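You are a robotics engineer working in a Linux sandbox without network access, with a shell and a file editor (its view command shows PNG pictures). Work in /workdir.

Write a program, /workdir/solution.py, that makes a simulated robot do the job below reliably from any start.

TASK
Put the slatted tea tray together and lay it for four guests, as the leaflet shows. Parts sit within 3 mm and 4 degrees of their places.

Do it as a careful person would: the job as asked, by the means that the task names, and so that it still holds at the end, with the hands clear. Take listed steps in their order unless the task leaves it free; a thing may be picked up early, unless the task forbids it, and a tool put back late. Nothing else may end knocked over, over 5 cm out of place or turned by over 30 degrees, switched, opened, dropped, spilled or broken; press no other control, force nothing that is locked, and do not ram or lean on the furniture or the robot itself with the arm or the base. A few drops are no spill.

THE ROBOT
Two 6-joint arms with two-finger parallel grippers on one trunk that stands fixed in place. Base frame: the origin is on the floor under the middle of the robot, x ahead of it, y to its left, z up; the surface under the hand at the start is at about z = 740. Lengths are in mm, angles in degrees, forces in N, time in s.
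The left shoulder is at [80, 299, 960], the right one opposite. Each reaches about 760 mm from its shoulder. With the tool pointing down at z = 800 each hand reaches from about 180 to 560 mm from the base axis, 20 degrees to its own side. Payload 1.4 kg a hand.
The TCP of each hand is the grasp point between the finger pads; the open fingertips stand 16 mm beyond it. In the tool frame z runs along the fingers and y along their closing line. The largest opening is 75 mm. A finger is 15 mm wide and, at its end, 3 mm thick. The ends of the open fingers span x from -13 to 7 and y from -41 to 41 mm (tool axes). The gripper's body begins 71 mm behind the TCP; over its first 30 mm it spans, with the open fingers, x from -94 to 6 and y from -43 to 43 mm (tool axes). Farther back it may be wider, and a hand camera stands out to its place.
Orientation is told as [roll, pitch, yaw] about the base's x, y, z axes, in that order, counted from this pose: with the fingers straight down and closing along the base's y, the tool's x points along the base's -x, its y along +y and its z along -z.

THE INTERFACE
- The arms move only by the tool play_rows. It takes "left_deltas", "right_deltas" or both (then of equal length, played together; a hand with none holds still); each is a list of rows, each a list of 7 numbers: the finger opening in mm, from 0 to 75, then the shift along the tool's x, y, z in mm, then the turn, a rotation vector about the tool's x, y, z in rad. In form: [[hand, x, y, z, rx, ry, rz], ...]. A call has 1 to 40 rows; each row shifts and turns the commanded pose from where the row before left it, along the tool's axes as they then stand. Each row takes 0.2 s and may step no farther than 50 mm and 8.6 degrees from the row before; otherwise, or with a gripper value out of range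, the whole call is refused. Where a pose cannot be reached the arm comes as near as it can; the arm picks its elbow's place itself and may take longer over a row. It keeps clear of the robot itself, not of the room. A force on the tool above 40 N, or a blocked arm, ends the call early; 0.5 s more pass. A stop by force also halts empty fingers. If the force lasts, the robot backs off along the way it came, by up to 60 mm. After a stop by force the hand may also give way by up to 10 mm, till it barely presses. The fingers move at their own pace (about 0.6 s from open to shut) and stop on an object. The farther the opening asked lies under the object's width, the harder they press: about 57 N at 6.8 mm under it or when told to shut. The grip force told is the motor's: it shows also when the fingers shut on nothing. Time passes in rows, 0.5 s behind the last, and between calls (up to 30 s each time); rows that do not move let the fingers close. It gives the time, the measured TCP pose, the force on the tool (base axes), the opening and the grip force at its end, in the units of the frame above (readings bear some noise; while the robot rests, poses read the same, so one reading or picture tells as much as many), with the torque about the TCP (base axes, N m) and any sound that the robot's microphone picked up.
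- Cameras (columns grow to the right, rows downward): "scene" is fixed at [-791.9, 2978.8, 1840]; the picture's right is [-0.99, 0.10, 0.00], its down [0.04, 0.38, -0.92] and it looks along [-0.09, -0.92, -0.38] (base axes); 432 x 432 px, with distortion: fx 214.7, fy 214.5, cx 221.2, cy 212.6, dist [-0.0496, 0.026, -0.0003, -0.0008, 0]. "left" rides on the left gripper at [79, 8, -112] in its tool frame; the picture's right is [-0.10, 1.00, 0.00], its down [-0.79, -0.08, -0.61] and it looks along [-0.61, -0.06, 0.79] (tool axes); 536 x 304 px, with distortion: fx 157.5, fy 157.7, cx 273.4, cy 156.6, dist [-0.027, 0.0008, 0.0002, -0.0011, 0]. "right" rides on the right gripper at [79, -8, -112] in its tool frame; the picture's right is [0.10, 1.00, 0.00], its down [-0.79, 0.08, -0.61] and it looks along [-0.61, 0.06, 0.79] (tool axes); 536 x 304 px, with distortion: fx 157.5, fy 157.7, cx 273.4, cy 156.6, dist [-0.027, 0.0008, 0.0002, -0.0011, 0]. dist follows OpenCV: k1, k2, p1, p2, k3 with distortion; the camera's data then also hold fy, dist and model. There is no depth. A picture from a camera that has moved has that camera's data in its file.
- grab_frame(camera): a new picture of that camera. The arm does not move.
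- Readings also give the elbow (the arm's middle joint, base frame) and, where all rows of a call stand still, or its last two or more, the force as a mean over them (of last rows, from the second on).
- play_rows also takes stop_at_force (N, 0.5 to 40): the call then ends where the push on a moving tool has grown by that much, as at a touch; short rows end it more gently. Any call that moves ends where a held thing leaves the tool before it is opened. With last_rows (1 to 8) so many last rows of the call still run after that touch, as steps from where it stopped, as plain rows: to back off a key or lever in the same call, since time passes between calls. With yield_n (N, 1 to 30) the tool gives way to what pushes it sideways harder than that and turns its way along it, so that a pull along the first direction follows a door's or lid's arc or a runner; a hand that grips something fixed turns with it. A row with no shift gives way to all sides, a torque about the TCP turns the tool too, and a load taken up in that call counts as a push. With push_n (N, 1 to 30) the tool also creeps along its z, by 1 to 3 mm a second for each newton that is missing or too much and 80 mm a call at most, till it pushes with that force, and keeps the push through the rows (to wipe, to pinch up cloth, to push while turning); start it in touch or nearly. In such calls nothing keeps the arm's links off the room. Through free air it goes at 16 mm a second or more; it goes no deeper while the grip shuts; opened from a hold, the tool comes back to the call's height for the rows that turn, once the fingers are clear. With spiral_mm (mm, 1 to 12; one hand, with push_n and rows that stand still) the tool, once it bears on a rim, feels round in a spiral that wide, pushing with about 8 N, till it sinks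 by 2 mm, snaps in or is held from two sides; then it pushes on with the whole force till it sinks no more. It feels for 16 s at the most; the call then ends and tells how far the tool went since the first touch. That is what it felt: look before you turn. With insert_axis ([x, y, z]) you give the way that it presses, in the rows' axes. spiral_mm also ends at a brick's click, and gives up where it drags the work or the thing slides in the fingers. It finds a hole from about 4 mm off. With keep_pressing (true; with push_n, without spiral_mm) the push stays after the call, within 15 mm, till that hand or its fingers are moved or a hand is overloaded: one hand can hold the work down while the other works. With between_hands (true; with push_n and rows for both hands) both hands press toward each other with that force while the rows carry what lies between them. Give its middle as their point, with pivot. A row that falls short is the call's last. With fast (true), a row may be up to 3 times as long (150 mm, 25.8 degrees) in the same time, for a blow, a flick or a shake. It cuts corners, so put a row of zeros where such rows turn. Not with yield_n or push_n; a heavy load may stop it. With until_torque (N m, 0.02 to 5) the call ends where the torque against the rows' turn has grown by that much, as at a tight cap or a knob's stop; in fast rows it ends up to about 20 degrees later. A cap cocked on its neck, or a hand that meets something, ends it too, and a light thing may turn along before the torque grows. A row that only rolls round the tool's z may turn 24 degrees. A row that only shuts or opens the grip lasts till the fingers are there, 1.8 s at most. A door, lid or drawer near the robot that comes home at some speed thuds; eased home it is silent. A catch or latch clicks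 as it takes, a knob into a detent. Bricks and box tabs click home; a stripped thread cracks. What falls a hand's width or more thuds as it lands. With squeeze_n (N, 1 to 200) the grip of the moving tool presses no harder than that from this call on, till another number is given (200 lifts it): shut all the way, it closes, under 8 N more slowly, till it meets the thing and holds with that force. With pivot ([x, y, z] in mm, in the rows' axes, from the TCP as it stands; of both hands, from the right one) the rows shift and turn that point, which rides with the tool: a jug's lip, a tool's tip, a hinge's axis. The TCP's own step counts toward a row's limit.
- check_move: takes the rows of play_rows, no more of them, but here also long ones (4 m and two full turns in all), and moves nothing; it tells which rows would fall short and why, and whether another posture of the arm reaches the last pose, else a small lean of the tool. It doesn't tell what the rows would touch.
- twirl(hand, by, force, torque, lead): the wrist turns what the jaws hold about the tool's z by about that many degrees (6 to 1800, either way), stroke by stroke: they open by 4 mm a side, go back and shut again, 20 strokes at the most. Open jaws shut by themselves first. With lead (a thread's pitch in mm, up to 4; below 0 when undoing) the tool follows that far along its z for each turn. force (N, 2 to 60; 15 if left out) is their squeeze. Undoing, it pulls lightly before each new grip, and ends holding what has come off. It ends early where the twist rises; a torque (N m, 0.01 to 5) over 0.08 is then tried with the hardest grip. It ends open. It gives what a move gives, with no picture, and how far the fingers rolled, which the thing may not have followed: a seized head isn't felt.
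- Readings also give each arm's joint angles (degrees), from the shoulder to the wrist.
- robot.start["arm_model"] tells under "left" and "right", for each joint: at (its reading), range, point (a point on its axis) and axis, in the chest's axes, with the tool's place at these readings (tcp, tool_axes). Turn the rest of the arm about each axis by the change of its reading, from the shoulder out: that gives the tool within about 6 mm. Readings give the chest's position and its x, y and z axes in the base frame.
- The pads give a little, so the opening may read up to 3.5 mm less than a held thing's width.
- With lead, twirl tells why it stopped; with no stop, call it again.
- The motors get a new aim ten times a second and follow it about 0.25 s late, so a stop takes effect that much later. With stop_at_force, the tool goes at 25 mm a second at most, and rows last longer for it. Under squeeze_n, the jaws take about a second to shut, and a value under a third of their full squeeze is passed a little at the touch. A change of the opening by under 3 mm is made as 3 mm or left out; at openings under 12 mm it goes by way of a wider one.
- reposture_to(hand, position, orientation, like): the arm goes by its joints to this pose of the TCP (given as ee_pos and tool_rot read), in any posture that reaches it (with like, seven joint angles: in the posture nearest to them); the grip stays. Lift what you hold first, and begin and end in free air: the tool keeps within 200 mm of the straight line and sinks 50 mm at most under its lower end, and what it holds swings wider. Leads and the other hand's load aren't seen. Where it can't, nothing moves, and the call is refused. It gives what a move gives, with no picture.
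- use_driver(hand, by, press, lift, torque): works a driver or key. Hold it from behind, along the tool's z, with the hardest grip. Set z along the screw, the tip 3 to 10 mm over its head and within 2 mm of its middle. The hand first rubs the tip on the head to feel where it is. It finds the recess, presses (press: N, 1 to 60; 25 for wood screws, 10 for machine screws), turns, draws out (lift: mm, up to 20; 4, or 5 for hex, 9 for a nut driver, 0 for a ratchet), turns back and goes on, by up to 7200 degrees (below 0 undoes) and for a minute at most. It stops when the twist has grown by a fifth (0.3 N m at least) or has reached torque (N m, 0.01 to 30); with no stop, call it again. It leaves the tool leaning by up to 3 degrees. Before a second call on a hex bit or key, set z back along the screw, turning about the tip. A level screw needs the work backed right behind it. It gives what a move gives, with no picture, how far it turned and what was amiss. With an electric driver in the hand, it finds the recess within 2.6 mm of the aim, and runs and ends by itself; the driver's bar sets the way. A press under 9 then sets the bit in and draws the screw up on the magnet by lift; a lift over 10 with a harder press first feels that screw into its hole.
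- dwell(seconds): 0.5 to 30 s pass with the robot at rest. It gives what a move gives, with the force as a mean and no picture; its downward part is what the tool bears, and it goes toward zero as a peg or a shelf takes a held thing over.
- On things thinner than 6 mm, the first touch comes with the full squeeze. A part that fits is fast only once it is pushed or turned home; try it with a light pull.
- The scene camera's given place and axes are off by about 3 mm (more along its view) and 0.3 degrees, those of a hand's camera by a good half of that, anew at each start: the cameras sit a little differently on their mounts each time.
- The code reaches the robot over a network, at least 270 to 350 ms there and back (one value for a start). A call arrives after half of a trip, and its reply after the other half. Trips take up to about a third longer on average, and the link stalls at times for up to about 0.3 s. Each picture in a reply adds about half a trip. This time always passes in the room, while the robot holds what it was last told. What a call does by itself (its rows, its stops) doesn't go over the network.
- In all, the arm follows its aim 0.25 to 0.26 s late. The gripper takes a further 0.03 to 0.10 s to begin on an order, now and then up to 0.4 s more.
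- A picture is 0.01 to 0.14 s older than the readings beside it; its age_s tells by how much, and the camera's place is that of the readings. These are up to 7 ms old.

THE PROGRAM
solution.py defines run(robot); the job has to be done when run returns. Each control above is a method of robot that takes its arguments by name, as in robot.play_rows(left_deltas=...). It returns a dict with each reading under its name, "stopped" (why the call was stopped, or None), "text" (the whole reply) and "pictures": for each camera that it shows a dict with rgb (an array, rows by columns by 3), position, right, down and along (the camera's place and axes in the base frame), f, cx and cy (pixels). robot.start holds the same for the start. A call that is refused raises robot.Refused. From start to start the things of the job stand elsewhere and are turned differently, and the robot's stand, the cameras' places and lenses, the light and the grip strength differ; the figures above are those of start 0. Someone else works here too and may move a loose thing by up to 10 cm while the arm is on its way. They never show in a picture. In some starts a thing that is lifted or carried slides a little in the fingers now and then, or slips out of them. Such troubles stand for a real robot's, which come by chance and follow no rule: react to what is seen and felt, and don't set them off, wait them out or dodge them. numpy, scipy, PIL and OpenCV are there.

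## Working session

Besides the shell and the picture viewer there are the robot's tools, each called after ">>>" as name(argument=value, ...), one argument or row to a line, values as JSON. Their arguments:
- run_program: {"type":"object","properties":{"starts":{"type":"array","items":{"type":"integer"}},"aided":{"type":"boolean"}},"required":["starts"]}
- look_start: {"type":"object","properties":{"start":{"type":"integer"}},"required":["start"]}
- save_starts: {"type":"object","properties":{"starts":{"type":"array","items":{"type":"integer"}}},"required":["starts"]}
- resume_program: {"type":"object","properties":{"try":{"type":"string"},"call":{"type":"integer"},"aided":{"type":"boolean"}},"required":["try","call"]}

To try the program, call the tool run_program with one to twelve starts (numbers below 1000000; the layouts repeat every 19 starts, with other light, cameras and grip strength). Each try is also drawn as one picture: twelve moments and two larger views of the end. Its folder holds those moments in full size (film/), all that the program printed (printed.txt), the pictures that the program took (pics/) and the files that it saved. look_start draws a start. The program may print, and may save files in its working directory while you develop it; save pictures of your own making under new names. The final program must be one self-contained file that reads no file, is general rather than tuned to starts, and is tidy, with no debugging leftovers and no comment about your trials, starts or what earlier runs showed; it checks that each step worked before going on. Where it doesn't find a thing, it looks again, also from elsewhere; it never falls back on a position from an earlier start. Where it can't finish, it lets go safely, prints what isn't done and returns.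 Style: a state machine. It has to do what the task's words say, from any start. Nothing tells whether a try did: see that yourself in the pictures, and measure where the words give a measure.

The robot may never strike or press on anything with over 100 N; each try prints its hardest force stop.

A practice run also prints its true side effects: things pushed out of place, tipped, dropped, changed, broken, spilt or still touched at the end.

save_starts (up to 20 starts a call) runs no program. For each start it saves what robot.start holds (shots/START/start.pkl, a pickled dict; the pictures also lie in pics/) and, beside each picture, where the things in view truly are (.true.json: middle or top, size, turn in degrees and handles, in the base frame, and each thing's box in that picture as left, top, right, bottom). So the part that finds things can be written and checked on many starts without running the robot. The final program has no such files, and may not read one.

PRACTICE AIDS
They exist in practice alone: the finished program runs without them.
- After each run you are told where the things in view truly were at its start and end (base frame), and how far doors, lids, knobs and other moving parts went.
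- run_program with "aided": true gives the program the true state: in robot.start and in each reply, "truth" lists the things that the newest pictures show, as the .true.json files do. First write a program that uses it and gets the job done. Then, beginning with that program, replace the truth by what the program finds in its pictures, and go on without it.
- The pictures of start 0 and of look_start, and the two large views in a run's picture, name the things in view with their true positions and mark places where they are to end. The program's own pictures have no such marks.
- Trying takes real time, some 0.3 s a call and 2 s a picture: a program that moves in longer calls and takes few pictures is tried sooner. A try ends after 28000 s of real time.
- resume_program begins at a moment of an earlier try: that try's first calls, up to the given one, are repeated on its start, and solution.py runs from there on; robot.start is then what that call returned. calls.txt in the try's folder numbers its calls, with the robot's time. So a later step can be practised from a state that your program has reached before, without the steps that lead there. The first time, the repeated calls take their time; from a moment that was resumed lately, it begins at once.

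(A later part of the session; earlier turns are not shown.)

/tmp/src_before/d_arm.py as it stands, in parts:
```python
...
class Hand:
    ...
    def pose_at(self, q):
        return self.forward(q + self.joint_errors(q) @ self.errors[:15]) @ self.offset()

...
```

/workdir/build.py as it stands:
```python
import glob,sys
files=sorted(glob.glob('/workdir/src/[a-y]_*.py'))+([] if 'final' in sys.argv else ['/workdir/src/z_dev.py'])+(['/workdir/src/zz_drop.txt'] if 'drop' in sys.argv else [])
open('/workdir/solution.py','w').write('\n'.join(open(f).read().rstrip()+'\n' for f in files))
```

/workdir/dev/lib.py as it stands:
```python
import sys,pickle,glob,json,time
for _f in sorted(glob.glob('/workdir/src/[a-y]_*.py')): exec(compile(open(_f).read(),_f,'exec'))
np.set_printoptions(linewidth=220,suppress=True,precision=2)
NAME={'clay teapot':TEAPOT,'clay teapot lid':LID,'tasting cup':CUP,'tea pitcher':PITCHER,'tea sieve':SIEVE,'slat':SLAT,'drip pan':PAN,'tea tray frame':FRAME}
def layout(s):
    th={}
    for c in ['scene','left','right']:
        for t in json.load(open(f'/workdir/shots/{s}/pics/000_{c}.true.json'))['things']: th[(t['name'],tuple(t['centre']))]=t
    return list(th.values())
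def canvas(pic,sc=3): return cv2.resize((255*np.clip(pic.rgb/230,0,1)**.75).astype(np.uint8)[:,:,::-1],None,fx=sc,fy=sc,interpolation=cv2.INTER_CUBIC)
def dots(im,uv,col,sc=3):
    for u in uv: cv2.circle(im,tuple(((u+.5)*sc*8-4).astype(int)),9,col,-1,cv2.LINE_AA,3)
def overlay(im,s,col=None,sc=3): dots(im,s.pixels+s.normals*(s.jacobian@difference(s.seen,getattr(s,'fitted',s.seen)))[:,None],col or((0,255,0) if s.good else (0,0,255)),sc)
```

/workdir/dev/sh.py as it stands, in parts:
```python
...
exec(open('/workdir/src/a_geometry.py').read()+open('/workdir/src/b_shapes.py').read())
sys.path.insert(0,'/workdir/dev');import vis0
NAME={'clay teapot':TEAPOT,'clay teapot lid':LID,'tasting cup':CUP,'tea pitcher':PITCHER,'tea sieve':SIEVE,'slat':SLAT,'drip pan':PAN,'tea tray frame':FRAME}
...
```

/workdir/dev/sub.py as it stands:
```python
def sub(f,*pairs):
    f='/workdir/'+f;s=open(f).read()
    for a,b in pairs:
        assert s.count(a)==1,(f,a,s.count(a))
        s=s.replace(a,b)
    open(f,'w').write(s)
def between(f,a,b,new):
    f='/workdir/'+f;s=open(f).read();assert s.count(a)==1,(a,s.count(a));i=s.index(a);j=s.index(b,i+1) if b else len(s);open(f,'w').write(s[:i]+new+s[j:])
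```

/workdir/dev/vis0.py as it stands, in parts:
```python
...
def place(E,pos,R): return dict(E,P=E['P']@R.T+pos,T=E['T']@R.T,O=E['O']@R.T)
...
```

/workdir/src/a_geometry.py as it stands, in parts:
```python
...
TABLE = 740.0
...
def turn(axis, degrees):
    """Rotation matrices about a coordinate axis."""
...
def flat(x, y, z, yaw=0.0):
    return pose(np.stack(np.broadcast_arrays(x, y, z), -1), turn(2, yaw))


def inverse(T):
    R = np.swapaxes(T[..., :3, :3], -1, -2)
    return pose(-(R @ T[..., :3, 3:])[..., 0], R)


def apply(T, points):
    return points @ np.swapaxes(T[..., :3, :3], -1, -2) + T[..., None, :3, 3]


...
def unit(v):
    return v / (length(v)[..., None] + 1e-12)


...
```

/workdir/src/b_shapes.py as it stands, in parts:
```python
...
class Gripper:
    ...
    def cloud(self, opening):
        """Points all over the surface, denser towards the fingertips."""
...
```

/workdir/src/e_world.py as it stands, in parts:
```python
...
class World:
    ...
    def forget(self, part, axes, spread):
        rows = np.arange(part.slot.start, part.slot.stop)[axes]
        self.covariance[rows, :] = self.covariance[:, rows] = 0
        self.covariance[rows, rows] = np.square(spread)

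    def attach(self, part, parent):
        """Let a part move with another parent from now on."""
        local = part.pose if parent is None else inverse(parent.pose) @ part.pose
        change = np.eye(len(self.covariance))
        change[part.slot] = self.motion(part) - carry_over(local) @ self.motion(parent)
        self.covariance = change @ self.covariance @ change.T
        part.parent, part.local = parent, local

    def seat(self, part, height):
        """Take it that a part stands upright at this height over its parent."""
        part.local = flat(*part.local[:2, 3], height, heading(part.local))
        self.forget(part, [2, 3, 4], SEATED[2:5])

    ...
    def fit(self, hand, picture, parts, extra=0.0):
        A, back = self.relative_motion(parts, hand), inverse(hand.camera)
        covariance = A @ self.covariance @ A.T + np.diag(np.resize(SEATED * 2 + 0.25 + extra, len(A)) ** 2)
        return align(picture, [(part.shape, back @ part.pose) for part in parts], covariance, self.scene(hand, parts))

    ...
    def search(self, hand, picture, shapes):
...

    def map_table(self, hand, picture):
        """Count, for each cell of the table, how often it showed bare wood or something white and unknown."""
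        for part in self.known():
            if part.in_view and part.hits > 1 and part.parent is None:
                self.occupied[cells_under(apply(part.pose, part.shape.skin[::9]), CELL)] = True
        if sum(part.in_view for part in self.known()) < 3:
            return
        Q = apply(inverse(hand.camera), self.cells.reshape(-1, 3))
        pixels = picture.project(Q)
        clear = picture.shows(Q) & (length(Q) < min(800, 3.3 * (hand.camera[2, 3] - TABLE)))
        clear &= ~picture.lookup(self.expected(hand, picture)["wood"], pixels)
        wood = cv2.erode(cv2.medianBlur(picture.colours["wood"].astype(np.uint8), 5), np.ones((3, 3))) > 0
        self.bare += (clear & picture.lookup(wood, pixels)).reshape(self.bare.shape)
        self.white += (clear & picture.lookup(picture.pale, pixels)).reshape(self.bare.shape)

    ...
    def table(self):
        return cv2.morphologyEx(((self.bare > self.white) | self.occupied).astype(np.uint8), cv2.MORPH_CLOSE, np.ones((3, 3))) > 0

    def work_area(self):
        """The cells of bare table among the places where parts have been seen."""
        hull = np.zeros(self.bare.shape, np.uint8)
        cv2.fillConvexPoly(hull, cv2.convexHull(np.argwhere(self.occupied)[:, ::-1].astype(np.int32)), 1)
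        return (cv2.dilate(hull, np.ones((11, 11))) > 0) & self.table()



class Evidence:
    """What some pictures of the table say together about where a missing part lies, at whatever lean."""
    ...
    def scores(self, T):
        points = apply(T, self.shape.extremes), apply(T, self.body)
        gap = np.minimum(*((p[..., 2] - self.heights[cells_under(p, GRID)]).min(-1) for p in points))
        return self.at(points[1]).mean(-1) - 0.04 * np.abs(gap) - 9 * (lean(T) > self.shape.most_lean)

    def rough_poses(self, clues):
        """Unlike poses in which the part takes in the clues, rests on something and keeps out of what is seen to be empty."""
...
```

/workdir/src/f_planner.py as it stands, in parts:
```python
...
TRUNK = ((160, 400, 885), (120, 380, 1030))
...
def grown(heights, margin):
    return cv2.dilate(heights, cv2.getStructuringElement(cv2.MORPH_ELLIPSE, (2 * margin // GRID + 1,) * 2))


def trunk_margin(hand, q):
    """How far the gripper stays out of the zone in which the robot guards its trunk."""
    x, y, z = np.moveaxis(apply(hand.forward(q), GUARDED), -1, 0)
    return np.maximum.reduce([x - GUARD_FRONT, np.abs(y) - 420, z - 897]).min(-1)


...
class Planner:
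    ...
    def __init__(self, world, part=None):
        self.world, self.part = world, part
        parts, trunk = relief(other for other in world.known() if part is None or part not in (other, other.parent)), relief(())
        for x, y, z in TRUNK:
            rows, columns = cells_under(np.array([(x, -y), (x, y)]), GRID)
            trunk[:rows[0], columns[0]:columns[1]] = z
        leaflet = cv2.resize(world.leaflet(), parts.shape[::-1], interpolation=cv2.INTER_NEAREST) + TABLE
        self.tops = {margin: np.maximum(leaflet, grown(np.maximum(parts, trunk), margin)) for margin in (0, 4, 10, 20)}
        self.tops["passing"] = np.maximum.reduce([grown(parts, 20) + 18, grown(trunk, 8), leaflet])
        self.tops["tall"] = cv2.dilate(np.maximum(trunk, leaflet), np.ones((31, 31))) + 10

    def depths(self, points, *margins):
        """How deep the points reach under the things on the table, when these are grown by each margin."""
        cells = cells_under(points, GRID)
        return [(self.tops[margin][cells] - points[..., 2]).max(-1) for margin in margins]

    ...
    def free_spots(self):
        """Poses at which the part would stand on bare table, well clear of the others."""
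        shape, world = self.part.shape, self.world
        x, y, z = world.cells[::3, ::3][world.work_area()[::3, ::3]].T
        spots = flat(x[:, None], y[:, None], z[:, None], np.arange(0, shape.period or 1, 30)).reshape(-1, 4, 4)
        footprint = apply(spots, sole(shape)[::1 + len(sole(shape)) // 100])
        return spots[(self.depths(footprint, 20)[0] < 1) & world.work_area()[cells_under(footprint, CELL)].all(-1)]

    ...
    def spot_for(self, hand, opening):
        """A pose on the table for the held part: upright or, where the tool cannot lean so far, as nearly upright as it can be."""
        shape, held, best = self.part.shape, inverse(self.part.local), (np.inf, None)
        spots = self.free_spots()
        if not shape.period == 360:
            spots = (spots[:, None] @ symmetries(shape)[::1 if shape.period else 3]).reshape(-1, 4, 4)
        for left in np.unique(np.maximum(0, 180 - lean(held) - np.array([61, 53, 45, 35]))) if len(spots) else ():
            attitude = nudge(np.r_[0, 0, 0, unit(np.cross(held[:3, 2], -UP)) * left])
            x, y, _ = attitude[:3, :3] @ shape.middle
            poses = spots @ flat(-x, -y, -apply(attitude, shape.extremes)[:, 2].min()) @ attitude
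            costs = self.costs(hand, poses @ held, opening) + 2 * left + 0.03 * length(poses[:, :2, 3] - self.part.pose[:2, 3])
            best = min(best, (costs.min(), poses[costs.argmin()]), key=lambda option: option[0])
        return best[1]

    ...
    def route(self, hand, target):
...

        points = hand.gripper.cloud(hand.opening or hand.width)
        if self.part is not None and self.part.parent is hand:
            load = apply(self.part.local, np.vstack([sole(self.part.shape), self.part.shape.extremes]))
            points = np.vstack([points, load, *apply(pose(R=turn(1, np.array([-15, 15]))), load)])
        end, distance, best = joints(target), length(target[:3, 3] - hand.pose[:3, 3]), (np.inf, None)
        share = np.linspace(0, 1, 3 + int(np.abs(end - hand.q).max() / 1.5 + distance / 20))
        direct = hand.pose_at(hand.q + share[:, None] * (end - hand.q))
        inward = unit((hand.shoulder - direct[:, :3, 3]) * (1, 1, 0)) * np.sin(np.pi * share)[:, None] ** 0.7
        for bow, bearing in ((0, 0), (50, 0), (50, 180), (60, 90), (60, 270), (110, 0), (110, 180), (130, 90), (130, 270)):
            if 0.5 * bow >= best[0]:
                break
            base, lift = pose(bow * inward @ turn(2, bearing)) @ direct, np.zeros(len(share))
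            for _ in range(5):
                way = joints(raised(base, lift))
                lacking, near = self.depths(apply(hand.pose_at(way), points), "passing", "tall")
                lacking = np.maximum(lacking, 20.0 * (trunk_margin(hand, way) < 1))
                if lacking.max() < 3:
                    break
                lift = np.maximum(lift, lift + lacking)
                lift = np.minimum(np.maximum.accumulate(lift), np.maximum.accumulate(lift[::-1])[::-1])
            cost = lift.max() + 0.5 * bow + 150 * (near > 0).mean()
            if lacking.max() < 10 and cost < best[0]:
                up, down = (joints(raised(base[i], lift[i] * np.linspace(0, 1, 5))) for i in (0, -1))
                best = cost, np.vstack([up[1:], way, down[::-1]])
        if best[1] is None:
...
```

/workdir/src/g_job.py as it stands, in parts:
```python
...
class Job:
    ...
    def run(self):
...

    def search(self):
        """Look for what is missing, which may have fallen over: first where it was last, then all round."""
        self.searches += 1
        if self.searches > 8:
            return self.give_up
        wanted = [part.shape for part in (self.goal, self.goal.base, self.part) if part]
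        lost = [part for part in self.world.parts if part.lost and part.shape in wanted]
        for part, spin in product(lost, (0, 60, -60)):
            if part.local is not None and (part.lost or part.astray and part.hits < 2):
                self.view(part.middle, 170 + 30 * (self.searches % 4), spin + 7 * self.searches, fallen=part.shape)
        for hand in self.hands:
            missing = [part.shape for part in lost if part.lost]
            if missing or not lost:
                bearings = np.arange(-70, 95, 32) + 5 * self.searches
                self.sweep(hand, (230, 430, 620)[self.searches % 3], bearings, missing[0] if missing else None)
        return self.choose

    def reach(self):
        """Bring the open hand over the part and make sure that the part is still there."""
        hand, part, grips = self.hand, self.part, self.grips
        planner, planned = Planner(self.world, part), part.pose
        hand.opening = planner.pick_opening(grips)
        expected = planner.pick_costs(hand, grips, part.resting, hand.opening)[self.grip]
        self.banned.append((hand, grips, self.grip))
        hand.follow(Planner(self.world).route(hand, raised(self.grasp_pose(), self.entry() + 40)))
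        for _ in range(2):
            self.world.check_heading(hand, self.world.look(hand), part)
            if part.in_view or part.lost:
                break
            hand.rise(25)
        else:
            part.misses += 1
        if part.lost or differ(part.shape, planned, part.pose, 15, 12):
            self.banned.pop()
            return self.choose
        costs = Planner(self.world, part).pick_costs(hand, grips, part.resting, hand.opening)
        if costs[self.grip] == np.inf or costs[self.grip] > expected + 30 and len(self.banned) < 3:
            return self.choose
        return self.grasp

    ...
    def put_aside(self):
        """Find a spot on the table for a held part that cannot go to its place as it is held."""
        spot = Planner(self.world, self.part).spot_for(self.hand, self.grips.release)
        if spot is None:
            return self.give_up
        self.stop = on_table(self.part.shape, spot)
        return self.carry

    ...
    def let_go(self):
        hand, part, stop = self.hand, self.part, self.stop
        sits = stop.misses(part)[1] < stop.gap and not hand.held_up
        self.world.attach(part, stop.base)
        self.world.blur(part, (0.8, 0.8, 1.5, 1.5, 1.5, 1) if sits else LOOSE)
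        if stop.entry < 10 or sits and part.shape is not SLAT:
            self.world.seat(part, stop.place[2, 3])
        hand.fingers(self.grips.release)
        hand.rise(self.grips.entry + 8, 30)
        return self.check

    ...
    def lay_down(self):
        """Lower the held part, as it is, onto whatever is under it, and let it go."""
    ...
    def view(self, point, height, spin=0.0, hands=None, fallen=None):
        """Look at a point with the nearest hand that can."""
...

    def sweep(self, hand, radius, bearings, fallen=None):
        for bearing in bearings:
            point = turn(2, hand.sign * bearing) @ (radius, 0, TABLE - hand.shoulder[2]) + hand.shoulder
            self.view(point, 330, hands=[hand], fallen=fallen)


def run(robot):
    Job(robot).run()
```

```bash
cd /workdir && cat > /tmp/e.py <<'EOF'
import sys; sys.path.insert(0,'/workdir/dev')
from sub import *
sub('src/e_world.py',
('''    def map_table(self, hand, picture):
''','''    def locate(self, part, hand, pictures):
        """Find a lost part, however it lies, in some pictures; failing that, keep the best clue to where it is."""
        evidence = Evidence(self, part.shape, pictures)
        clues = evidence.clues()
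        if not len(clues):
            return
        agreement, T = max(map(evidence.refined, evidence.rough_poses(clues)), key=lambda fit: fit[0], default=(0, None))
        if agreement < 0.7 or evidence.scores(T) < 0:
            part.parent, part.local = None, flat(*clues[0, :2], TABLE)
            return
        part.parent, part.local, part.hits, part.misses = hand, inverse(hand.pose) @ T, 1, 0
        self.forget(part, np.arange(6), 2.5 * np.r_[1, 1, 1, part.shape.wobble])
        self.attach(part, None)
        if not part.astray:
            self.seat(part, TABLE)

    def map_table(self, hand, picture):
'''),
('''        return (cv2.dilate(hull, np.ones((11, 11))) > 0) & self.table()



''','''        return (cv2.dilate(hull, np.ones((11, 11))) > 0) & self.table()


'''))
between('src/g_job.py','    def search(self):','    def reach(self):','''    def search(self):
        """Look for what is missing: from all sides where it was last, as it may have fallen over, then all over the table."""
        self.searches += 1
        if self.searches > 8:
            return self.give_up
        wanted = [part.shape for part in (self.goal, self.goal.base, self.part) if part]
        lost = [part for part in self.world.parts if part.lost and part.shape in wanted]
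        for part, attempt in product(lost, range(2)):
            if part.lost and part.local is not None:
                pictures = self.circle(part, 36 * attempt + 13 * self.searches)
                self.world.locate(part, self.hand, pictures)
        for hand in self.hands:
            if not lost or any(part.lost for part in lost):
                pictures = self.sweep(hand, (620, 260, 430)[self.searches % 3], np.arange(-70, 95, 32) + 5 * self.searches)
                for part in lost:
                    if part.lost:
                        self.world.locate(part, hand, pictures)
        return self.choose

''')
between('src/g_job.py','    def sweep(self, hand','def run(robot)','''    def circle(self, part, start):
        """Pictures from all round the place where a lost part is thought to be."""
        middle = part.middle
        views = [self.view(middle + turn(2, start + 72 * i) @ (75, 0, 0), 230, 20 * i - 40, fallen=part.shape) for i in range(5)]
        return list(filter(None, views))

    def sweep(self, hand, radius, bearings):
        """Pictures along an arc round a shoulder."""
        points = turn(2, hand.sign * np.array(bearings)) @ (radius, 0, TABLE - hand.shoulder[2]) + hand.shoulder
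        return list(filter(None, [self.view(point, 330, hands=[hand]) for point in points]))


''')
sub('src/g_job.py',
('''        if spot is None:
            return self.give_up
''','''        if spot is None:
            self.lay_down()
            return self.search
'''),
('self.world.seat(part, stop.place[2, 3])','self.world.seat(part, stop.place[2, 3] if stop.base else TABLE)'))
sub('src/f_planner.py',
('''        spots = self.free_spots()
        if not shape.period == 360:''','''        spots, fingers = self.free_spots(), apply(held, hand.gripper.cloud(opening))
        if not shape.period == 360:'''),
('''            poses = spots @ flat(-x, -y, -apply(attitude, shape.extremes)[:, 2].min()) @ attitude
''','''            lowest = min(apply(attitude, shape.extremes)[:, 2].min(), apply(attitude, fingers)[:, 2].min() - 2)
            poses = spots @ flat(-x, -y, -lowest) @ attitude
'''),
('''np.maximum.reduce([grown(parts, 20) + 18, grown(trunk, 8), leaflet])''','''np.maximum(grown(parts, 20) + 18, leaflet)'''),
('''        inward = unit((hand.shoulder''','''        allowed = max(-8, trunk_depth(apply(direct[[0, -1]], points)).max() + 2)
        inward = unit((hand.shoulder'''),
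('''                lacking, near = self.depths(apply(hand.pose_at(way), points), "passing", "tall")
                lacking = np.maximum(lacking, 20.0 * (trunk_margin(hand, way) < 1))
''','''                swept = apply(hand.pose_at(way), points)
                lacking, near = self.depths(swept, "passing", "tall")
                lacking = np.maximum(lacking, 30.0 * ((trunk_margin(hand, way) < 1) | (trunk_depth(swept) > allowed)))
'''),
('''def trunk_margin(hand, q):''','''def trunk_depth(points):
    """How deep the points reach into the room that the robot's trunk may take up."""
    x, y, z = np.moveaxis(points, -1, 0)
    return np.max([np.minimum.reduce([front - x, side - np.abs(y), top - z]) for front, side, top in TRUNK], axis=(0, -1))


def trunk_margin(hand, q):'''))
EOF
python3 /tmp/e.py && python3 build.py && cat dev/plan.py && cat dev/runlib.py | head -60
```

```text
# plan all layouts offline from the truth
from lib import *
class Fake:
    def __init__(s,st): s.start=st
def setup(s):
    st=pickle.load(open(f'shots/{s}/start.pkl','rb'));H=[Hand(Fake(st),k) for k in('left','right')];W=World(H)
    for t in layout(s):
        if t['name'] in NAME:
            p=[p for p in W.of(NAME[t['name']]) if p.local is None]
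            if p: p[0].local=flat(*t['centre'][:2],740,t['yaw']);W.occupied[cells_under(apply(p[0].pose,p[0].shape.skin),CELL)]=True
    F=apply(inverse(W.frame.pose),W.cells);W.bare[18:]=1;S=np.vstack([apply(inverse(W.frame.pose)@p.pose,p.shape.skin) for p in W.known()]);y0=max(275,S[np.abs(S[:,0])<230][:,1].max()+20);m=(F[...,1]>y0)&(np.abs(F[...,0])<210);W.bare[m]=0;W.white[m]=1
    return W
if __name__=='__main__':
  for s in [int(a) for a in sys.argv[1:]] or range(19):
    W=setup(s);goals=leaflet_steps(W);taken=[];out=[];t0=time.time()
    for g in goals:
        parts=[p for p in W.of(g.shape) if p not in taken and not p.lost]
        if not parts or g.base.lost: out.append(g.name+':?');continue
        txt=g.name.replace(' ','')[:6]+':'
        for hop in range(3):
            tg=g.pose;plans={p:Planner(W,p).plan(tg) for p in parts};p=min(plans,key=lambda p:plans[p][0]);c,h,gr,k,spot=plans[p];spot=None if spot is tg else spot
            if c==np.inf: txt+=f'NONE{p.pose[:2,3]}';break
            G=gr.held[k];A=gr.approach[k];f=GRIPS[g.shape].index(gr);txt+=f"{h.side[0]}{'/abc'[f] if f else ''}{np.sign(-G[:3,0][2])*(180-lean(G)):.0f}"+(f"({c:.0f})" if c>15 else '')
            try:
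                h.follow=None;h.opening=gr.opening;h.q=Planner(W).route(h,raised(p.pose@A,gr.entry+40))[-1];h.q=h.joints_for(raised(p.pose@A,35))[0];h.opening=gr.width
                p.parent,p.local=h,inverse(G);P=Planner(W,p);T=g.pose if spot is None else spot;S=P.turn_for(h,T,gr.release);way=P.route(h,raised(T@S@G,g.entry+18));h.q=way[-1];top=h.pose_at(way)[:,2,3].max()-740
                if top>200: txt+=f'^{top:.0f}'
            except Trouble as e: txt+='ROUTE'+('c' if p.parent else 'r');T=g.pose if spot is None else spot;S=np.eye(4)
            p.parent,p.local=None,T@S
            if spot is None: break
            txt+='>';parts=[p]
        p.parent,p.local=g.base,g.place;taken.append(p);out.extend([txt] if '(' in txt or 'N' in txt or 'R' in txt else [])
    print(s,f'{time.time()-t0:.0f}s',*out)
from lib import *
from PIL import Image
class Run:
    def __init__(s,name):
        s.dir=f'/workdir/runs/{name}';s.L=pickle.load(open(s.dir+'/log.pkl','rb'));s.looks={l['n']:l for l in s.L['looks'] if l['n']}
        files=sorted([f for f in glob.glob(s.dir+'/pics/*.png') if '/000_' not in f],key=lambda f:int(f.split('/')[-1].split('_')[0]));s.calls=[c for c in s.L['log'] if isinstance(c[2],dict)]
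        grabs=[i+1 for i,c in enumerate(s.calls) if c[0]=='grab_frame'];s.file=dict(zip(grabs,files))
        if len(files)!=len(grabs): print('COUNT',len(files),len(grabs))
    def pic(s,n):
        l=s.looks[n];side=l['side'];shot=dict(s.calls[n-1][2]['pictures'][side]);shot['rgb']=np.array(Image.open(s.file[n]).convert('RGB'))
        p=Picture(shot,WOOD);p.mask(Gripper(1 if side=='left' else -1),l['width'],l['mount']);return p
    def parts(s,n):
        by={x.name:x for x in SHAPES};return [(by[a],T,v,lost) for a,T,v,lost in s.looks[n]['parts']]
    def draw(s,n,sc=3,crop=None,mark=True):
        p=s.pic(n);im=canvas(p,sc);back=inverse(s.looks[n]['cam']);P=s.parts(n)
        for i,(sh,T,v,lost) in enumerate(P if mark else []):
            g=Sighting(sh,back@T);g.trace(p,[(a,inverse(back@b)) for j,(a,b,_,l) in enumerate(P) if j!=i and not l]);dots(im,g.pixels,(0,255,0) if v else (0,0,255) if lost else (255,128,0),sc)
        if crop: im=im[crop[1]*sc:crop[3]*sc,crop[0]*sc:crop[2]*sc]
        return np.ascontiguousarray(im[::-1,::-1])
def sheet(ims,cols,name='v/a.png'):
    while len(ims)%cols: ims.append(np.zeros_like(ims[0]))
    cv2.imwrite('/workdir/'+name,np.vstack([np.hstack(ims[i:i+cols]) for i in range(0,len(ims),cols)]))
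if __name__=='__main__':
    R=Run(sys.argv[1]);mode=sys.argv[2];ns=[int(a) for a in sys.argv[3:]]
    ims=[R.draw(n,*((6,(213,90,333,200)) if mode[0]=='c' else (3,(150,50,400,250)) if mode[0]=='m' else (2,None) if mode[0]=='s' else (3,None)),mark=not mode.endswith('-')) for n in ns]
    for im,n in zip(ims,ns): cv2.putText(im,str(n),(5,20),0,.7,(0,255,255),2)
    sheet(ims,min(len(ims),2) if mode[0] in 'cms' else 1)
```

```bash
cd /workdir && (python3 dev/plan.py 0 1 2 3 4 5 6 7 8 9 > /tmp/p1.txt & python3 dev/plan.py 10 11 12 13 14 15 16 17 18 > /tmp/p2.txt; wait; cat /tmp/p1.txt /tmp/p2.txt) && python3 build.py drop
```

```text
0 7s slat5:la20(68)>l0 slat6:l38(79)>l0 pitche:r0(34)>l0 teapot:l30(35) lid:l20(25) cup2:l-10(16) cup3:l30(35) cup 4:?
1 5s slat6:r0(40)>l0 pitche:r-10(45)>l0 teapot:l38(59)>l0 lid:l30(35)
2 8s slat5:l-30(56)>l0 slat6:la0(105)>l0 pitche:l-20(33) teapot:la54(97)>l0 lid:l38(59)>l0 cup3:l30(37) cup 4:?
3 9s drippa:l30(59) slat1:l10(37) slat2:r0(52)>l20(20) slat3:r0(47)>l10 slat5:r-20(32) slat6:r10(33) teapot:lb58(154)>l30(35) lid:l38(98)>l30(35) cup1:r0(42)>l0 cup2:r30(35) cup3:r38(69)>r10 cup4:r58(107)>l0
4 6s slat6:la20(85)>l0 pitche:l20(20) teapot:l54(83)>l0 lid:l38(63)>l0 cup4:l30(44)
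5 5s slat6:r38(71)>l0 pitche:l20(33) teapot:l30(57) sieve:r0(34)>l0 cup3:l20(20) cup4:l30(35)
6 7s slat6:r50(78)>l0 pitche:r0(33)>l0 teapot:l38(59)>l0 cup2:l-10(15) cup3:l20(20) cup4:l30(35)
7 5s slat6:l30(66)>l0 pitche:r0(34)>l0 teapot:la54(93)>l0 lid:l30(35) cup3:l30(35) cup 4:?
8 4s slat6:l20(20) pitche:la54(88)>l0 teapot:l20(20)
9 11s slat5:l-10(47) slat6:rb50(119)>l0 pitche:r0(37)>l0 teapot:l50(78)>l0 lid:l30(35) cup2:l10(17) cup3:l38(65)>l0 cup4:l38(67)>l0
10 6s slat5:l30(65)>l0 slat6:la0(88)>l0 teapot:l38(66)>l0 cup4:l-10(22)
11 4s pitche:r20(20) teapot:l30(35) cup 4:?
12 7s slat5:l30(57)>l0 slat6:ra0(58)>l0 pitche:l20(20) teapot:l38(59)>l0 sieve:l38(60)>l0 cup3:l-10(17) cup 4:?
13 6s slat6:rb45(94)>r0 teapot:l30(35) cup4:r20(23)
14 7s slat5:l-20(36) slat6:l38(73)>l0 pitche:r0(39)>l0 teapot:l30(51)>l0 lid:l58(93)>l0 cup4:l30(35)
15 6s slat6:l38(73)>l0 pitche:r10(38)>l0 teapot:l30(37) lid:l45(67)>l0 cup3:l20(32) cup4:l30(35)
16 4s slat6:l0(48) teapot:l50(73)>l0 cup4:l30(47)
17 8s slat5:la0(63)>l0 slat6:l50(91)>l0 pitche:r10(39)>l0 teapot:l45(71)>l0 lid:l20(27)
18 16s slat5:la0(61)>l0 slat6:rb50(113)>l0 pitche:l20(20) teapot:la54(95)>l0 sieve:r0(36)>l0 lid:l30(35) cup1:l0(18) cup2:l20(20) cup3:l10(35) cup4:la61(129)>l0
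```

>>> run_program(
  starts=[2,3,4,5,14,16,17,1,11,13],
  aided=true,
)

```text
start 2: the program ran to its end; ended at 1269 s after 851 calls; force stops 0; side effects: none; picture: runs/025_start2/film.png
truly, at the start (base frame, mm): drip pan middle [357.0, 591.0, 752.0], turned 5.0 degrees; slat middle [243.0, 313.0, 746.0], turned 3.0 degrees; slat middle [292.0, 78.0, 746.0], turned -15.0 degrees; slat middle [402.0, 83.0, 746.0], turned -6.0 degrees; slat middle [462.0, 94.0, 746.0], turned 1.0 degrees; slat middle [526.0, 107.0, 746.0], turned -6.0 degrees; slat middle [583.0, 84.0, 746.0], turned 1.0 degrees; clay teapot middle [462.0, 853.0, 768.0], turned -55.0 degrees; clay teapot lid middle [547.0, 677.0, 754.0], turned -93.0 degrees; tea pitcher middle [472.0, -67.0, 773.0], turned -78.0 degrees; tea sieve middle [312.0, -89.0, 753.0], turned 176.0 degrees; tasting cup middle [565.0, 609.0, 756.0], turned -2.0 degrees; tasting cup middle [571.0, 290.0, 756.0], turned 39.0 degrees; tasting cup middle [559.0, 412.0, 756.0], turned -119.0 degrees; tea tray frame middle [370.0, 350.0, 764.0], turned -90.0 degrees; jasmine middle [425.0, -690.0, 758.0], turned -65.0 degrees
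truly, at the end (base frame, mm): drip pan middle [370.0, 350.0, 760.0], turned 90.0 degrees; slat middle [370.0, 251.0, 782.0], turned 90.0 degrees; slat middle [369.0, 450.0, 782.0], turned 90.0 degrees; slat middle [369.0, 410.0, 782.0], turned 90.0 degrees; slat middle [370.0, 371.0, 782.0], turned 90.0 degrees; slat middle [371.0, 331.0, 782.0], turned -90.0 degrees; slat middle [371.0, 291.0, 782.0], turned 90.0 degrees; clay teapot middle [406.0, 409.0, 816.0], turned -91.0 degrees; clay teapot lid middle [406.0, 411.0, 851.0], turned 134.0 degrees; tea pitcher middle [404.0, 289.0, 821.0], turned 90.0 degrees; tea sieve middle [404.0, 290.0, 853.0], turned -59.0 degrees; tasting cup middle [323.0, 321.0, 804.0], turned -84.0 degrees; tasting cup middle [322.0, 383.0, 804.0], turned 81.0 degrees; tasting cup middle [322.0, 443.0, 804.0], turned -83.0 degrees; tasting cup middle [324.0, 258.0, 804.0], turned 1.0 degrees; tea tray frame middle [370.0, 350.0, 764.0], turned -90.0 degrees
SUMMARY drops ['cup 1', 'sieve', 'teapot']
SUMMARY troubles 3 states 185 [] undone []

start 3: the program ran to its end; ended at 2202 s after 1347 calls; force stops 0; side effects: none; picture: runs/025_start3/film.png
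truly, at the start (base frame, mm): drip pan middle [644.0, 195.0, 752.0], turned -52.0 degrees; slat middle [209.0, -121.0, 746.0], turned -52.0 degrees; slat middle [236.0, -198.0, 746.0], turned -44.0 degrees; slat middle [342.0, -176.0, 746.0], turned -47.0 degrees; slat middle [354.0, -240.0, 746.0], turned -49.0 degrees; slat middle [423.0, -276.0, 746.0], turned -47.0 degrees; slat middle [465.0, -411.0, 746.0], turned 32.0 degrees; clay teapot middle [802.0, 307.0, 768.0], turned 14.0 degrees; clay teapot lid middle [694.0, 362.0, 754.0], turned 7.0 degrees; tea pitcher middle [413.0, -466.0, 773.0], turned -47.0 degrees; tea sieve middle [253.0, -379.0, 753.0], turned 44.0 degrees; tasting cup middle [699.0, 1.0, 756.0], turned 34.0 degrees; tasting cup middle [635.0, -73.0, 756.0], turned -37.0 degrees; tasting cup middle [593.0, -151.0, 756.0], turned -35.0 degrees; tasting cup middle [531.0, -193.0, 756.0], turned -120.0 degrees; tea tray frame middle [474.0, 21.0, 764.0], turned -135.0 degrees
truly, at the end (base frame, mm): drip pan middle [478.0, 21.0, 760.0], turned 45.0 degrees; slat middle [403.0, -49.0, 782.0], turned -135.0 degrees; slat middle [545.0, 91.0, 782.0], turned 45.0 degrees; slat middle [517.0, 63.0, 782.0], turned 45.0 degrees; slat middle [489.0, 35.0, 782.0], turned -135.0 degrees; slat middle [461.0, 7.0, 782.0], turned -135.0 degrees; slat middle [432.0, -22.0, 782.0], turned 45.0 degrees; clay teapot middle [542.0, 38.0, 816.0], turned -135.0 degrees; clay teapot lid middle [543.0, 37.0, 851.0], turned 2.0 degrees; tea pitcher middle [456.0, -47.0, 821.0], turned 45.0 degrees; tea sieve middle [457.0, -47.0, 853.0], turned 115.0 degrees; tasting cup middle [375.0, -12.0, 804.0], turned 68.0 degrees; tasting cup middle [418.0, 32.0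, 804.0], turned 38.0 degrees; tasting cup middle [463.0, 75.0, 804.0], turned 20.0 degrees; tasting cup middle [507.0, 120.0, 804.0], turned 63.0 degrees
SUMMARY drops ['cup 4', 'pitcher', 'sieve']
SUMMARY troubles 6 states 260 [('slat 3', 2), ('slat 4', 2), ('slat 5', 2)] undone []

start 4: the program ran to its end; ended at 1738 s after 1052 calls; force stops 0; side effects: none; picture: runs/025_start4/film.png
truly, at the start (base frame, mm): drip pan middle [326.0, 629.0, 752.0], turned 0.0 degrees; slat middle [240.0, 166.0, 746.0], turned 2.0 degrees; slat middle [295.0, 149.0, 746.0], turned 1.0 degrees; slat middle [357.0, 135.0, 746.0], turned -6.0 degrees; slat middle [415.0, 149.0, 746.0], turned 0.0 degrees; slat middle [479.0, 146.0, 746.0], turned 2.0 degrees; slat middle [609.0, 63.0, 746.0], turned 3.0 degrees; clay teapot middle [509.0, 823.0, 768.0], turned 29.0 degrees; clay teapot lid middle [235.0, 908.0, 754.0], turned 101.0 degrees; tea pitcher middle [478.0, 0.0, 773.0], turned -39.0 degrees; tea sieve middle [365.0, -100.0, 753.0], turned 68.0 degrees; tasting cup middle [512.0, 690.0, 756.0], turned 54.0 degrees; tasting cup middle [466.0, 481.0, 756.0], turned -119.0 degrees; tasting cup middle [460.0, 365.0, 756.0], turned -89.0 degrees; tasting cup middle [469.0, 283.0, 756.0], turned -87.0 degrees; tea tray frame middle [320.0, 400.0, 764.0], turned -90.0 degrees
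truly, at the end (base frame, mm): drip pan middle [319.0, 400.0, 760.0], turned 90.0 degrees; slat middle [321.0, 340.0, 782.0], turned 90.0 degrees; slat middle [319.0, 499.0, 782.0], turned 90.0 degrees; slat middle [320.0, 460.0, 782.0], turned 90.0 degrees; slat middle [320.0, 420.0, 782.0], turned 90.0 degrees; slat middle [321.0, 380.0, 782.0], turned 90.0 degrees; slat middle [319.0, 300.0, 782.0], turned 90.0 degrees; clay teapot middle [356.0, 459.0, 816.0], turned -90.0 degrees; clay teapot lid middle [357.0, 460.0, 851.0], turned 138.0 degrees; tea pitcher middle [354.0, 341.0, 821.0], turned 90.0 degrees; tea sieve middle [354.0, 341.0, 853.0], turned -124.0 degrees; tasting cup middle [275.0, 307.0, 804.0], turned -65.0 degrees; tasting cup middle [273.0, 492.0, 804.0], turned -59.0 degrees; tasting cup middle [273.0, 369.0, 804.0], turned 12.0 degrees; tasting cup middle [273.0, 430.0, 804.0], turned -47.0 degrees; tea tray frame middle [320.0, 400.0, 764.0], turned -90.0 degrees
SUMMARY drops ['pitcher', 'slat 6', 'teapot']
SUMMARY troubles 8 states 223 [('slat 6', 2)] undone []

start 5: the program ran to its end; ended at 1162 s after 658 calls; force stops 0; side effects: none; picture: runs/025_start5/film.png
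truly, at the start (base frame, mm): drip pan middle [382.0, 601.0, 752.0], turned 0.0 degrees; slat middle [260.0, 108.0, 746.0], turned 15.0 degrees; slat middle [344.0, 53.0, 746.0], turned 169.0 degrees; slat middle [408.0, 20.0, 746.0], turned -179.0 degrees; slat middle [471.0, 106.0, 746.0], turned -1.0 degrees; slat middle [525.0, 91.0, 746.0], turned 1.0 degrees; slat middle [615.0, 12.0, 746.0], turned -25.0 degrees; clay teapot middle [388.0, 793.0, 768.0], turned -15.0 degrees; clay teapot lid middle [285.0, 768.0, 754.0], turned -4.0 degrees; tea pitcher middle [486.0, -49.0, 773.0], turned 67.0 degrees; tea sieve middle [427.0, -156.0, 753.0], turned -174.0 degrees; tasting cup middle [596.0, 521.0, 756.0], turned 88.0 degrees; tasting cup middle [535.0, 404.0, 756.0], turned -154.0 degrees; tasting cup middle [537.0, 309.0, 756.0], turned -78.0 degrees; tasting cup middle [600.0, 232.0, 756.0], turned -113.0 degrees; tea tray frame middle [370.0, 350.0, 764.0], turned -90.0 degrees
truly, at the end (base frame, mm): slat middle [371.0, 411.0, 782.0], turned -90.0 degrees; clay teapot middle [417.0, 533.0, 768.0], turned 20.0 degrees; clay teapot lid middle [285.0, 768.0, 754.0], turned -4.0 degrees; tea pitcher middle [405.0, 292.0, 821.0], turned 89.0 degrees; tea sieve middle [427.0, -156.0, 753.0], turned -174.0 degrees; tea tray frame middle [370.0, 351.0, 764.0], turned -90.0 degrees; jasmine middle [425.0, -690.0, 758.0], turned -65.0 degrees; oolong middle [355.0, -775.0, 758.0], turned -90.0 degrees
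SUMMARY drops ['cup 2', 'cup 4', 'teapot']
SUMMARY troubles 1 states 115 [('teapot', 0), ('sieve', 0), ('lid', 0), ('cup 1', 0), ('cup 2', 0), ('cup 3', 0), ('cup 4', 0)] undone ['teapot', 'sieve', 'lid', 'cup 1', 'cup 2', 'cup 3', 'cup 4']

start 14: the program ran to its end; ended at 1500 s after 1014 calls; force stops 0; side effects: none; picture: runs/025_start14/film.png
truly, at the start (base frame, mm): drip pan middle [387.0, 640.0, 752.0], turned 6.0 degrees; slat middle [262.0, 65.0, 746.0], turned -1.0 degrees; slat middle [347.0, 84.0, 746.0], turned 7.0 degrees; slat middle [407.0, 71.0, 746.0], turned 2.0 degrees; slat middle [457.0, 74.0, 746.0], turned 1.0 degrees; slat middle [590.0, 176.0, 746.0], turned 4.0 degrees; slat middle [672.0, 21.0, 746.0], turned 65.0 degrees; clay teapot middle [318.0, 802.0, 768.0], turned -173.0 degrees; clay teapot lid middle [579.0, 779.0, 754.0], turned 101.0 degrees; tea pitcher middle [509.0, -69.0, 773.0], turned -110.0 degrees; tea sieve middle [355.0, -92.0, 753.0], turned -160.0 degrees; tasting cup middle [532.0, 453.0, 756.0], turned -165.0 degrees; tasting cup middle [570.0, 564.0, 756.0], turned -4.0 degrees; tasting cup middle [524.0, 339.0, 756.0], turned 107.0 degrees; tasting cup middle [510.0, 200.0, 756.0], turned 7.0 degrees; tea tray frame middle [370.0, 350.0, 764.0], turned -90.0 degrees
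truly, at the end (base frame, mm): drip pan middle [370.0, 351.0, 760.0], turned 90.0 degrees; slat middle [370.0, 449.0, 782.0], turned 90.0 degrees; slat middle [370.0, 410.0, 782.0], turned 90.0 degrees; slat middle [369.0, 370.0, 782.0], turned 90.0 degrees; slat middle [369.0, 330.0, 782.0], turned 90.0 degrees; slat middle [371.0, 290.0, 782.0], turned -90.0 degrees; slat middle [370.0, 250.0, 782.0], turned 90.0 degrees; clay teapot middle [404.0, 408.0, 816.0], turned -90.0 degrees; clay teapot lid middle [404.0, 410.0, 851.0], turned 95.0 degrees; tea pitcher middle [406.0, 289.0, 821.0], turned 92.0 degrees; tea sieve middle [405.0, 290.0, 853.0], turned 67.0 degrees; tasting cup middle [322.0, 382.0, 804.0], turned -144.0 degrees; tasting cup middle [323.0, 258.0, 804.0], turned -126.0 degrees; tasting cup middle [323.0, 443.0, 804.0], turned 49.0 degrees; tasting cup middle [323.0, 318.0, 804.0], turned 77.0 degrees; tea tray frame middle [370.0, 350.0, 764.0], turned -90.0 degrees
SUMMARY drops ['cup 4', 'lid', 'sieve']
SUMMARY troubles 11 states 216 [] undone []

start 16: the program ran to its end; ended at 1017 s after 588 calls; force stops 0; side effects: none; picture: runs/025_start16/film.png
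truly, at the start (base frame, mm): drip pan middle [337.0, 627.0, 752.0], turned -7.0 degrees; slat middle [228.0, 112.0, 746.0], turned -3.0 degrees; slat middle [294.0, 61.0, 746.0], turned 2.0 degrees; slat middle [355.0, 107.0, 746.0], turned 3.0 degrees; slat middle [410.0, 99.0, 746.0], turned -4.0 degrees; slat middle [471.0, 72.0, 746.0], turned -1.0 degrees; slat middle [532.0, 169.0, 746.0], turned 177.0 degrees; clay teapot middle [359.0, 851.0, 768.0], turned -50.0 degrees; clay teapot lid middle [188.0, 767.0, 754.0], turned -11.0 degrees; tea pitcher middle [310.0, -147.0, 773.0], turned 0.0 degrees; tea sieve middle [405.0, -98.0, 753.0], turned 130.0 degrees; tasting cup middle [475.0, 479.0, 756.0], turned -73.0 degrees; tasting cup middle [545.0, 401.0, 756.0], turned -13.0 degrees; tasting cup middle [526.0, 314.0, 756.0], turned 112.0 degrees; tasting cup middle [629.0, 109.0, 756.0], turned 33.0 degrees; tea tray frame middle [320.0, 350.0, 764.0], turned -90.0 degrees
truly, at the end (base frame, mm): slat middle [320.0, 251.0, 782.0], turned 90.0 degrees; slat middle [319.0, 450.0, 782.0], turned 90.0 degrees; slat middle [320.0, 371.0, 782.0], turned 90.0 degrees; slat middle [321.0, 411.0, 782.0], turned 90.0 degrees; slat middle [319.0, 291.0, 782.0], turned 90.0 degrees; slat middle [319.0, 331.0, 782.0], turned -90.0 degrees; clay teapot middle [355.0, 409.0, 816.0], turned -90.0 degrees; clay teapot lid middle [188.0, 767.0, 754.0], turned -11.0 degrees; tea pitcher middle [355.0, 289.0, 821.0], turned 90.0 degrees; tea sieve middle [489.0, 49.0, 753.0], turned -115.0 degrees; tea tray frame middle [320.0, 350.0, 764.0], turned -90.0 degrees; jasmine middle [375.0, -690.0, 758.0], turned -65.0 degrees; oolong middle [305.0, -775.0, 758.0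], turned -90.0 degrees; tea brick middle [455.0, -785.0, 751.0], turned -15.0 degrees
SUMMARY drops ['cup 2', 'sieve', 'slat 4']
SUMMARY troubles 2 states 134 [('sieve', 0), ('lid', 0), ('cup 1', 0), ('cup 2', 0), ('cup 3', 0), ('cup 4', 0)] undone ['sieve', 'lid', 'cup 1', 'cup 2', 'cup 3', 'cup 4']

start 17: the program ran to its end; ended at 1171 s after 728 calls; force stops 0; side effects: none; picture: runs/025_start17/film.png
truly, at the start (base frame, mm): drip pan middle [328.0, 581.0, 752.0], turned -3.0 degrees; slat middle [216.0, 45.0, 746.0], turned 3.0 degrees; slat middle [289.0, 88.0, 746.0], turned 178.0 degrees; slat middle [360.0, 77.0, 746.0], turned -3.0 degrees; slat middle [415.0, 99.0, 746.0], turned 0.0 degrees; slat middle [470.0, 87.0, 746.0], turned 5.0 degrees; slat middle [692.0, 61.0, 746.0], turned -153.0 degrees; clay teapot middle [436.0, 765.0, 768.0], turned -37.0 degrees; clay teapot lid middle [299.0, 806.0, 754.0], turned -168.0 degrees; tea pitcher middle [511.0, -106.0, 773.0], turned -67.0 degrees; tea sieve middle [292.0, -172.0, 753.0], turned -107.0 degrees; tasting cup middle [521.0, 572.0, 756.0], turned 141.0 degrees; tasting cup middle [530.0, 467.0, 756.0], turned 114.0 degrees; tasting cup middle [453.0, 448.0, 756.0], turned -110.0 degrees; tasting cup middle [470.0, 284.0, 756.0], turned -88.0 degrees; tea tray frame middle [320.0, 350.0, 764.0], turned -90.0 degrees
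truly, at the end (base frame, mm): drip pan middle [319.0, 351.0, 760.0], turned 90.0 degrees; slat middle [320.0, 291.0, 782.0], turned 90.0 degrees; slat middle [321.0, 451.0, 782.0], turned -90.0 degrees; slat middle [321.0, 411.0, 782.0], turned 90.0 degrees; slat middle [319.0, 371.0, 782.0], turned 90.0 degrees; slat middle [321.0, 331.0, 782.0], turned 90.0 degrees; slat middle [320.0, 251.0, 782.0], turned -90.0 degrees; clay teapot middle [355.0, 409.0, 816.0], turned -90.0 degrees; clay teapot lid middle [356.0, 410.0, 851.0], turned 169.0 degrees; tea pitcher middle [356.0, 290.0, 821.0], turned 91.0 degrees; tea sieve middle [357.0, 290.0, 853.0], turned -125.0 degrees; tasting cup middle [272.0, 256.0, 804.0], turned -89.0 degrees; tasting cup middle [274.0, 319.0, 804.0], turned 107.0 degrees; tasting cup middle [273.0, 443.0, 804.0], turned -49.0 degrees; tasting cup middle [273.0, 383.0, 804.0], turned 30.0 degrees; tea tray frame middle [320.0, 350.0, 764.0], turned -90.0 degrees
SUMMARY drops ['cup 2', 'pitcher', 'slat 2']
SUMMARY troubles 3 states 172 [] undone []

start 1: the program ran to its end; ended at 1239 s after 759 calls; force stops 0; side effects: none; picture: runs/025_start1/film.png
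truly, at the start (base frame, mm): drip pan middle [339.0, 600.0, 752.0], turned -2.0 degrees; slat middle [231.0, 61.0, 746.0], turned -6.0 degrees; slat middle [298.0, 110.0, 746.0], turned -1.0 degrees; slat middle [352.0, 71.0, 746.0], turned 5.0 degrees; slat middle [413.0, 79.0, 746.0], turned -2.0 degrees; slat middle [464.0, 75.0, 746.0], turned 0.0 degrees; slat middle [522.0, 92.0, 746.0], turned 175.0 degrees; clay teapot middle [318.0, 859.0, 768.0], turned -161.0 degrees; clay teapot lid middle [448.0, 744.0, 754.0], turned 41.0 degrees; tea pitcher middle [545.0, -111.0, 773.0], turned -35.0 degrees; tea sieve middle [330.0, -109.0, 753.0], turned 169.0 degrees; tasting cup middle [505.0, 387.0, 756.0], turned 121.0 degrees; tasting cup middle [515.0, 544.0, 756.0], turned 67.0 degrees; tasting cup middle [487.0, 309.0, 756.0], turned -19.0 degrees; tasting cup middle [497.0, 227.0, 756.0], turned 38.0 degrees; tea tray frame middle [320.0, 350.0, 764.0], turned -90.0 degrees
truly, at the end (base frame, mm): drip pan middle [320.0, 352.0, 760.0], turned 90.0 degrees; slat middle [320.0, 251.0, 782.0], turned 90.0 degrees; slat middle [320.0, 411.0, 782.0], turned 90.0 degrees; slat middle [319.0, 451.0, 782.0], turned 90.0 degrees; slat middle [320.0, 370.0, 782.0], turned 90.0 degrees; slat middle [319.0, 331.0, 782.0], turned -90.0 degrees; slat middle [320.0, 291.0, 782.0], turned 90.0 degrees; clay teapot middle [355.0, 408.0, 816.0], turned -90.0 degrees; clay teapot lid middle [356.0, 409.0, 851.0], turned 10.0 degrees; tea pitcher middle [356.0, 289.0, 821.0], turned 90.0 degrees; tea sieve middle [355.0, 290.0, 853.0], turned -21.0 degrees; tasting cup middle [272.0, 443.0, 804.0], turned 100.0 degrees; tasting cup middle [275.0, 258.0, 804.0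], turned -175.0 degrees; tasting cup middle [273.0, 381.0, 804.0], turned 32.0 degrees; tasting cup middle [273.0, 319.0, 804.0], turned 103.0 degrees; tea tray frame middle [320.0, 350.0, 764.0], turned -90.0 degrees
SUMMARY drops ['slat 2', 'slat 4', 'teapot']
SUMMARY troubles 6 states 172 [('cup 2', 2)] undone []

start 11: the program ran to its end; ended at 1130 s after 744 calls; force stops 0; side effects: none; picture: runs/025_start11/film.png
truly, at the start (base frame, mm): drip pan middle [361.0, -9.0, 752.0], turned 1.0 degrees; slat middle [233.0, -534.0, 746.0], turned -1.0 degrees; slat middle [299.0, -519.0, 746.0], turned 2.0 degrees; slat middle [359.0, -507.0, 746.0], turned -5.0 degrees; slat middle [414.0, -531.0, 746.0], turned -1.0 degrees; slat middle [470.0, -535.0, 746.0], turned 5.0 degrees; slat middle [544.0, -501.0, 746.0], turned -4.0 degrees; clay teapot middle [456.0, 217.0, 768.0], turned -73.0 degrees; clay teapot lid middle [298.0, 162.0, 754.0], turned -74.0 degrees; tea pitcher middle [401.0, -684.0, 773.0], turned 139.0 degrees; tea sieve middle [302.0, -736.0, 753.0], turned -25.0 degrees; tasting cup middle [529.0, -97.0, 756.0], turned 149.0 degrees; tasting cup middle [473.0, -281.0, 756.0], turned 136.0 degrees; tasting cup middle [517.0, -362.0, 756.0], turned -6.0 degrees; tea tray frame middle [320.0, -250.0, 764.0], turned -90.0 degrees
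truly, at the end (base frame, mm): drip pan middle [321.0, -251.0, 760.0], turned 90.0 degrees; slat middle [319.0, -310.0, 782.0], turned 90.0 degrees; slat middle [321.0, -151.0, 782.0], turned 90.0 degrees; slat middle [320.0, -191.0, 782.0], turned 90.0 degrees; slat middle [320.0, -230.0, 782.0], turned 90.0 degrees; slat middle [320.0, -270.0, 782.0], turned 90.0 degrees; slat middle [320.0, -350.0, 782.0], turned 90.0 degrees; clay teapot middle [355.0, -191.0, 816.0], turned -88.0 degrees; clay teapot lid middle [355.0, -189.0, 851.0], turned 99.0 degrees; tea pitcher middle [354.0, -311.0, 821.0], turned 89.0 degrees; tea sieve middle [353.0, -311.0, 853.0], turned -56.0 degrees; tasting cup middle [274.0, -343.0, 804.0], turned 39.0 degrees; tasting cup middle [273.0, -281.0, 804.0], turned -68.0 degrees; tasting cup middle [273.0, -157.0, 804.0], turned 96.0 degrees; tea tray frame middle [320.0, -250.0, 764.0], turned -90.0 degrees
SUMMARY drops ['cup 4', 'lid', 'teapot']
SUMMARY troubles 4 states 166 [('teapot', 2)] undone []

start 13: the program ran to its end; ended at 1342 s after 857 calls; force stops 0; side effects: none; picture: runs/025_start13/film.png
truly, at the start (base frame, mm): drip pan middle [328.0, 12.0, 752.0], turned -3.0 degrees; slat middle [220.0, -518.0, 746.0], turned -6.0 degrees; slat middle [288.0, -524.0, 746.0], turned -4.0 degrees; slat middle [348.0, -491.0, 746.0], turned -2.0 degrees; slat middle [409.0, -482.0, 746.0], turned 9.0 degrees; slat middle [492.0, -503.0, 746.0], turned -10.0 degrees; slat middle [602.0, -597.0, 746.0], turned 5.0 degrees; clay teapot middle [505.0, 196.0, 768.0], turned -100.0 degrees; clay teapot lid middle [242.0, 150.0, 754.0], turned 149.0 degrees; tea pitcher middle [392.0, -652.0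, 773.0], turned -101.0 degrees; tea sieve middle [343.0, -745.0, 753.0], turned -56.0 degrees; tasting cup middle [491.0, -167.0, 756.0], turned -80.0 degrees; tasting cup middle [540.0, -31.0, 756.0], turned -86.0 degrees; tasting cup middle [505.0, -373.0, 756.0], turned -15.0 degrees; tasting cup middle [483.0, -260.0, 756.0], turned 31.0 degrees; tea tray frame middle [320.0, -250.0, 764.0], turned -90.0 degrees
truly, at the end (base frame, mm): drip pan middle [318.0, -250.0, 760.0], turned 90.0 degrees; slat middle [319.0, -149.0, 782.0], turned 90.0 degrees; slat middle [319.0, -190.0, 782.0], turned 90.0 degrees; slat middle [320.0, -230.0, 782.0], turned 90.0 degrees; slat middle [319.0, -270.0, 782.0], turned 90.0 degrees; slat middle [320.0, -309.0, 782.0], turned 90.0 degrees; slat middle [321.0, -349.0, 782.0], turned 90.0 degrees; clay teapot middle [356.0, -189.0, 816.0], turned -90.0 degrees; clay teapot lid middle [356.0, -187.0, 851.0], turned 92.0 degrees; tea pitcher middle [356.0, -310.0, 821.0], turned 90.0 degrees; tea sieve middle [357.0, -310.0, 853.0], turned -166.0 degrees; tasting cup middle [272.0, -219.0, 804.0], turned 107.0 degrees; tasting cup middle [274.0, -345.0, 804.0], turned -36.0 degrees; tasting cup middle [272.0, -157.0, 804.0], turned -24.0 degrees; tasting cup middle [273.0, -281.0, 804.0], turned 82.0 degrees; tea tray frame middle [320.0, -250.0, 764.0], turned -90.0 degrees
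SUMMARY drops ['cup 2', 'slat 4', 'teapot']
SUMMARY troubles 4 states 172 [('teapot', 2)] undone []
```

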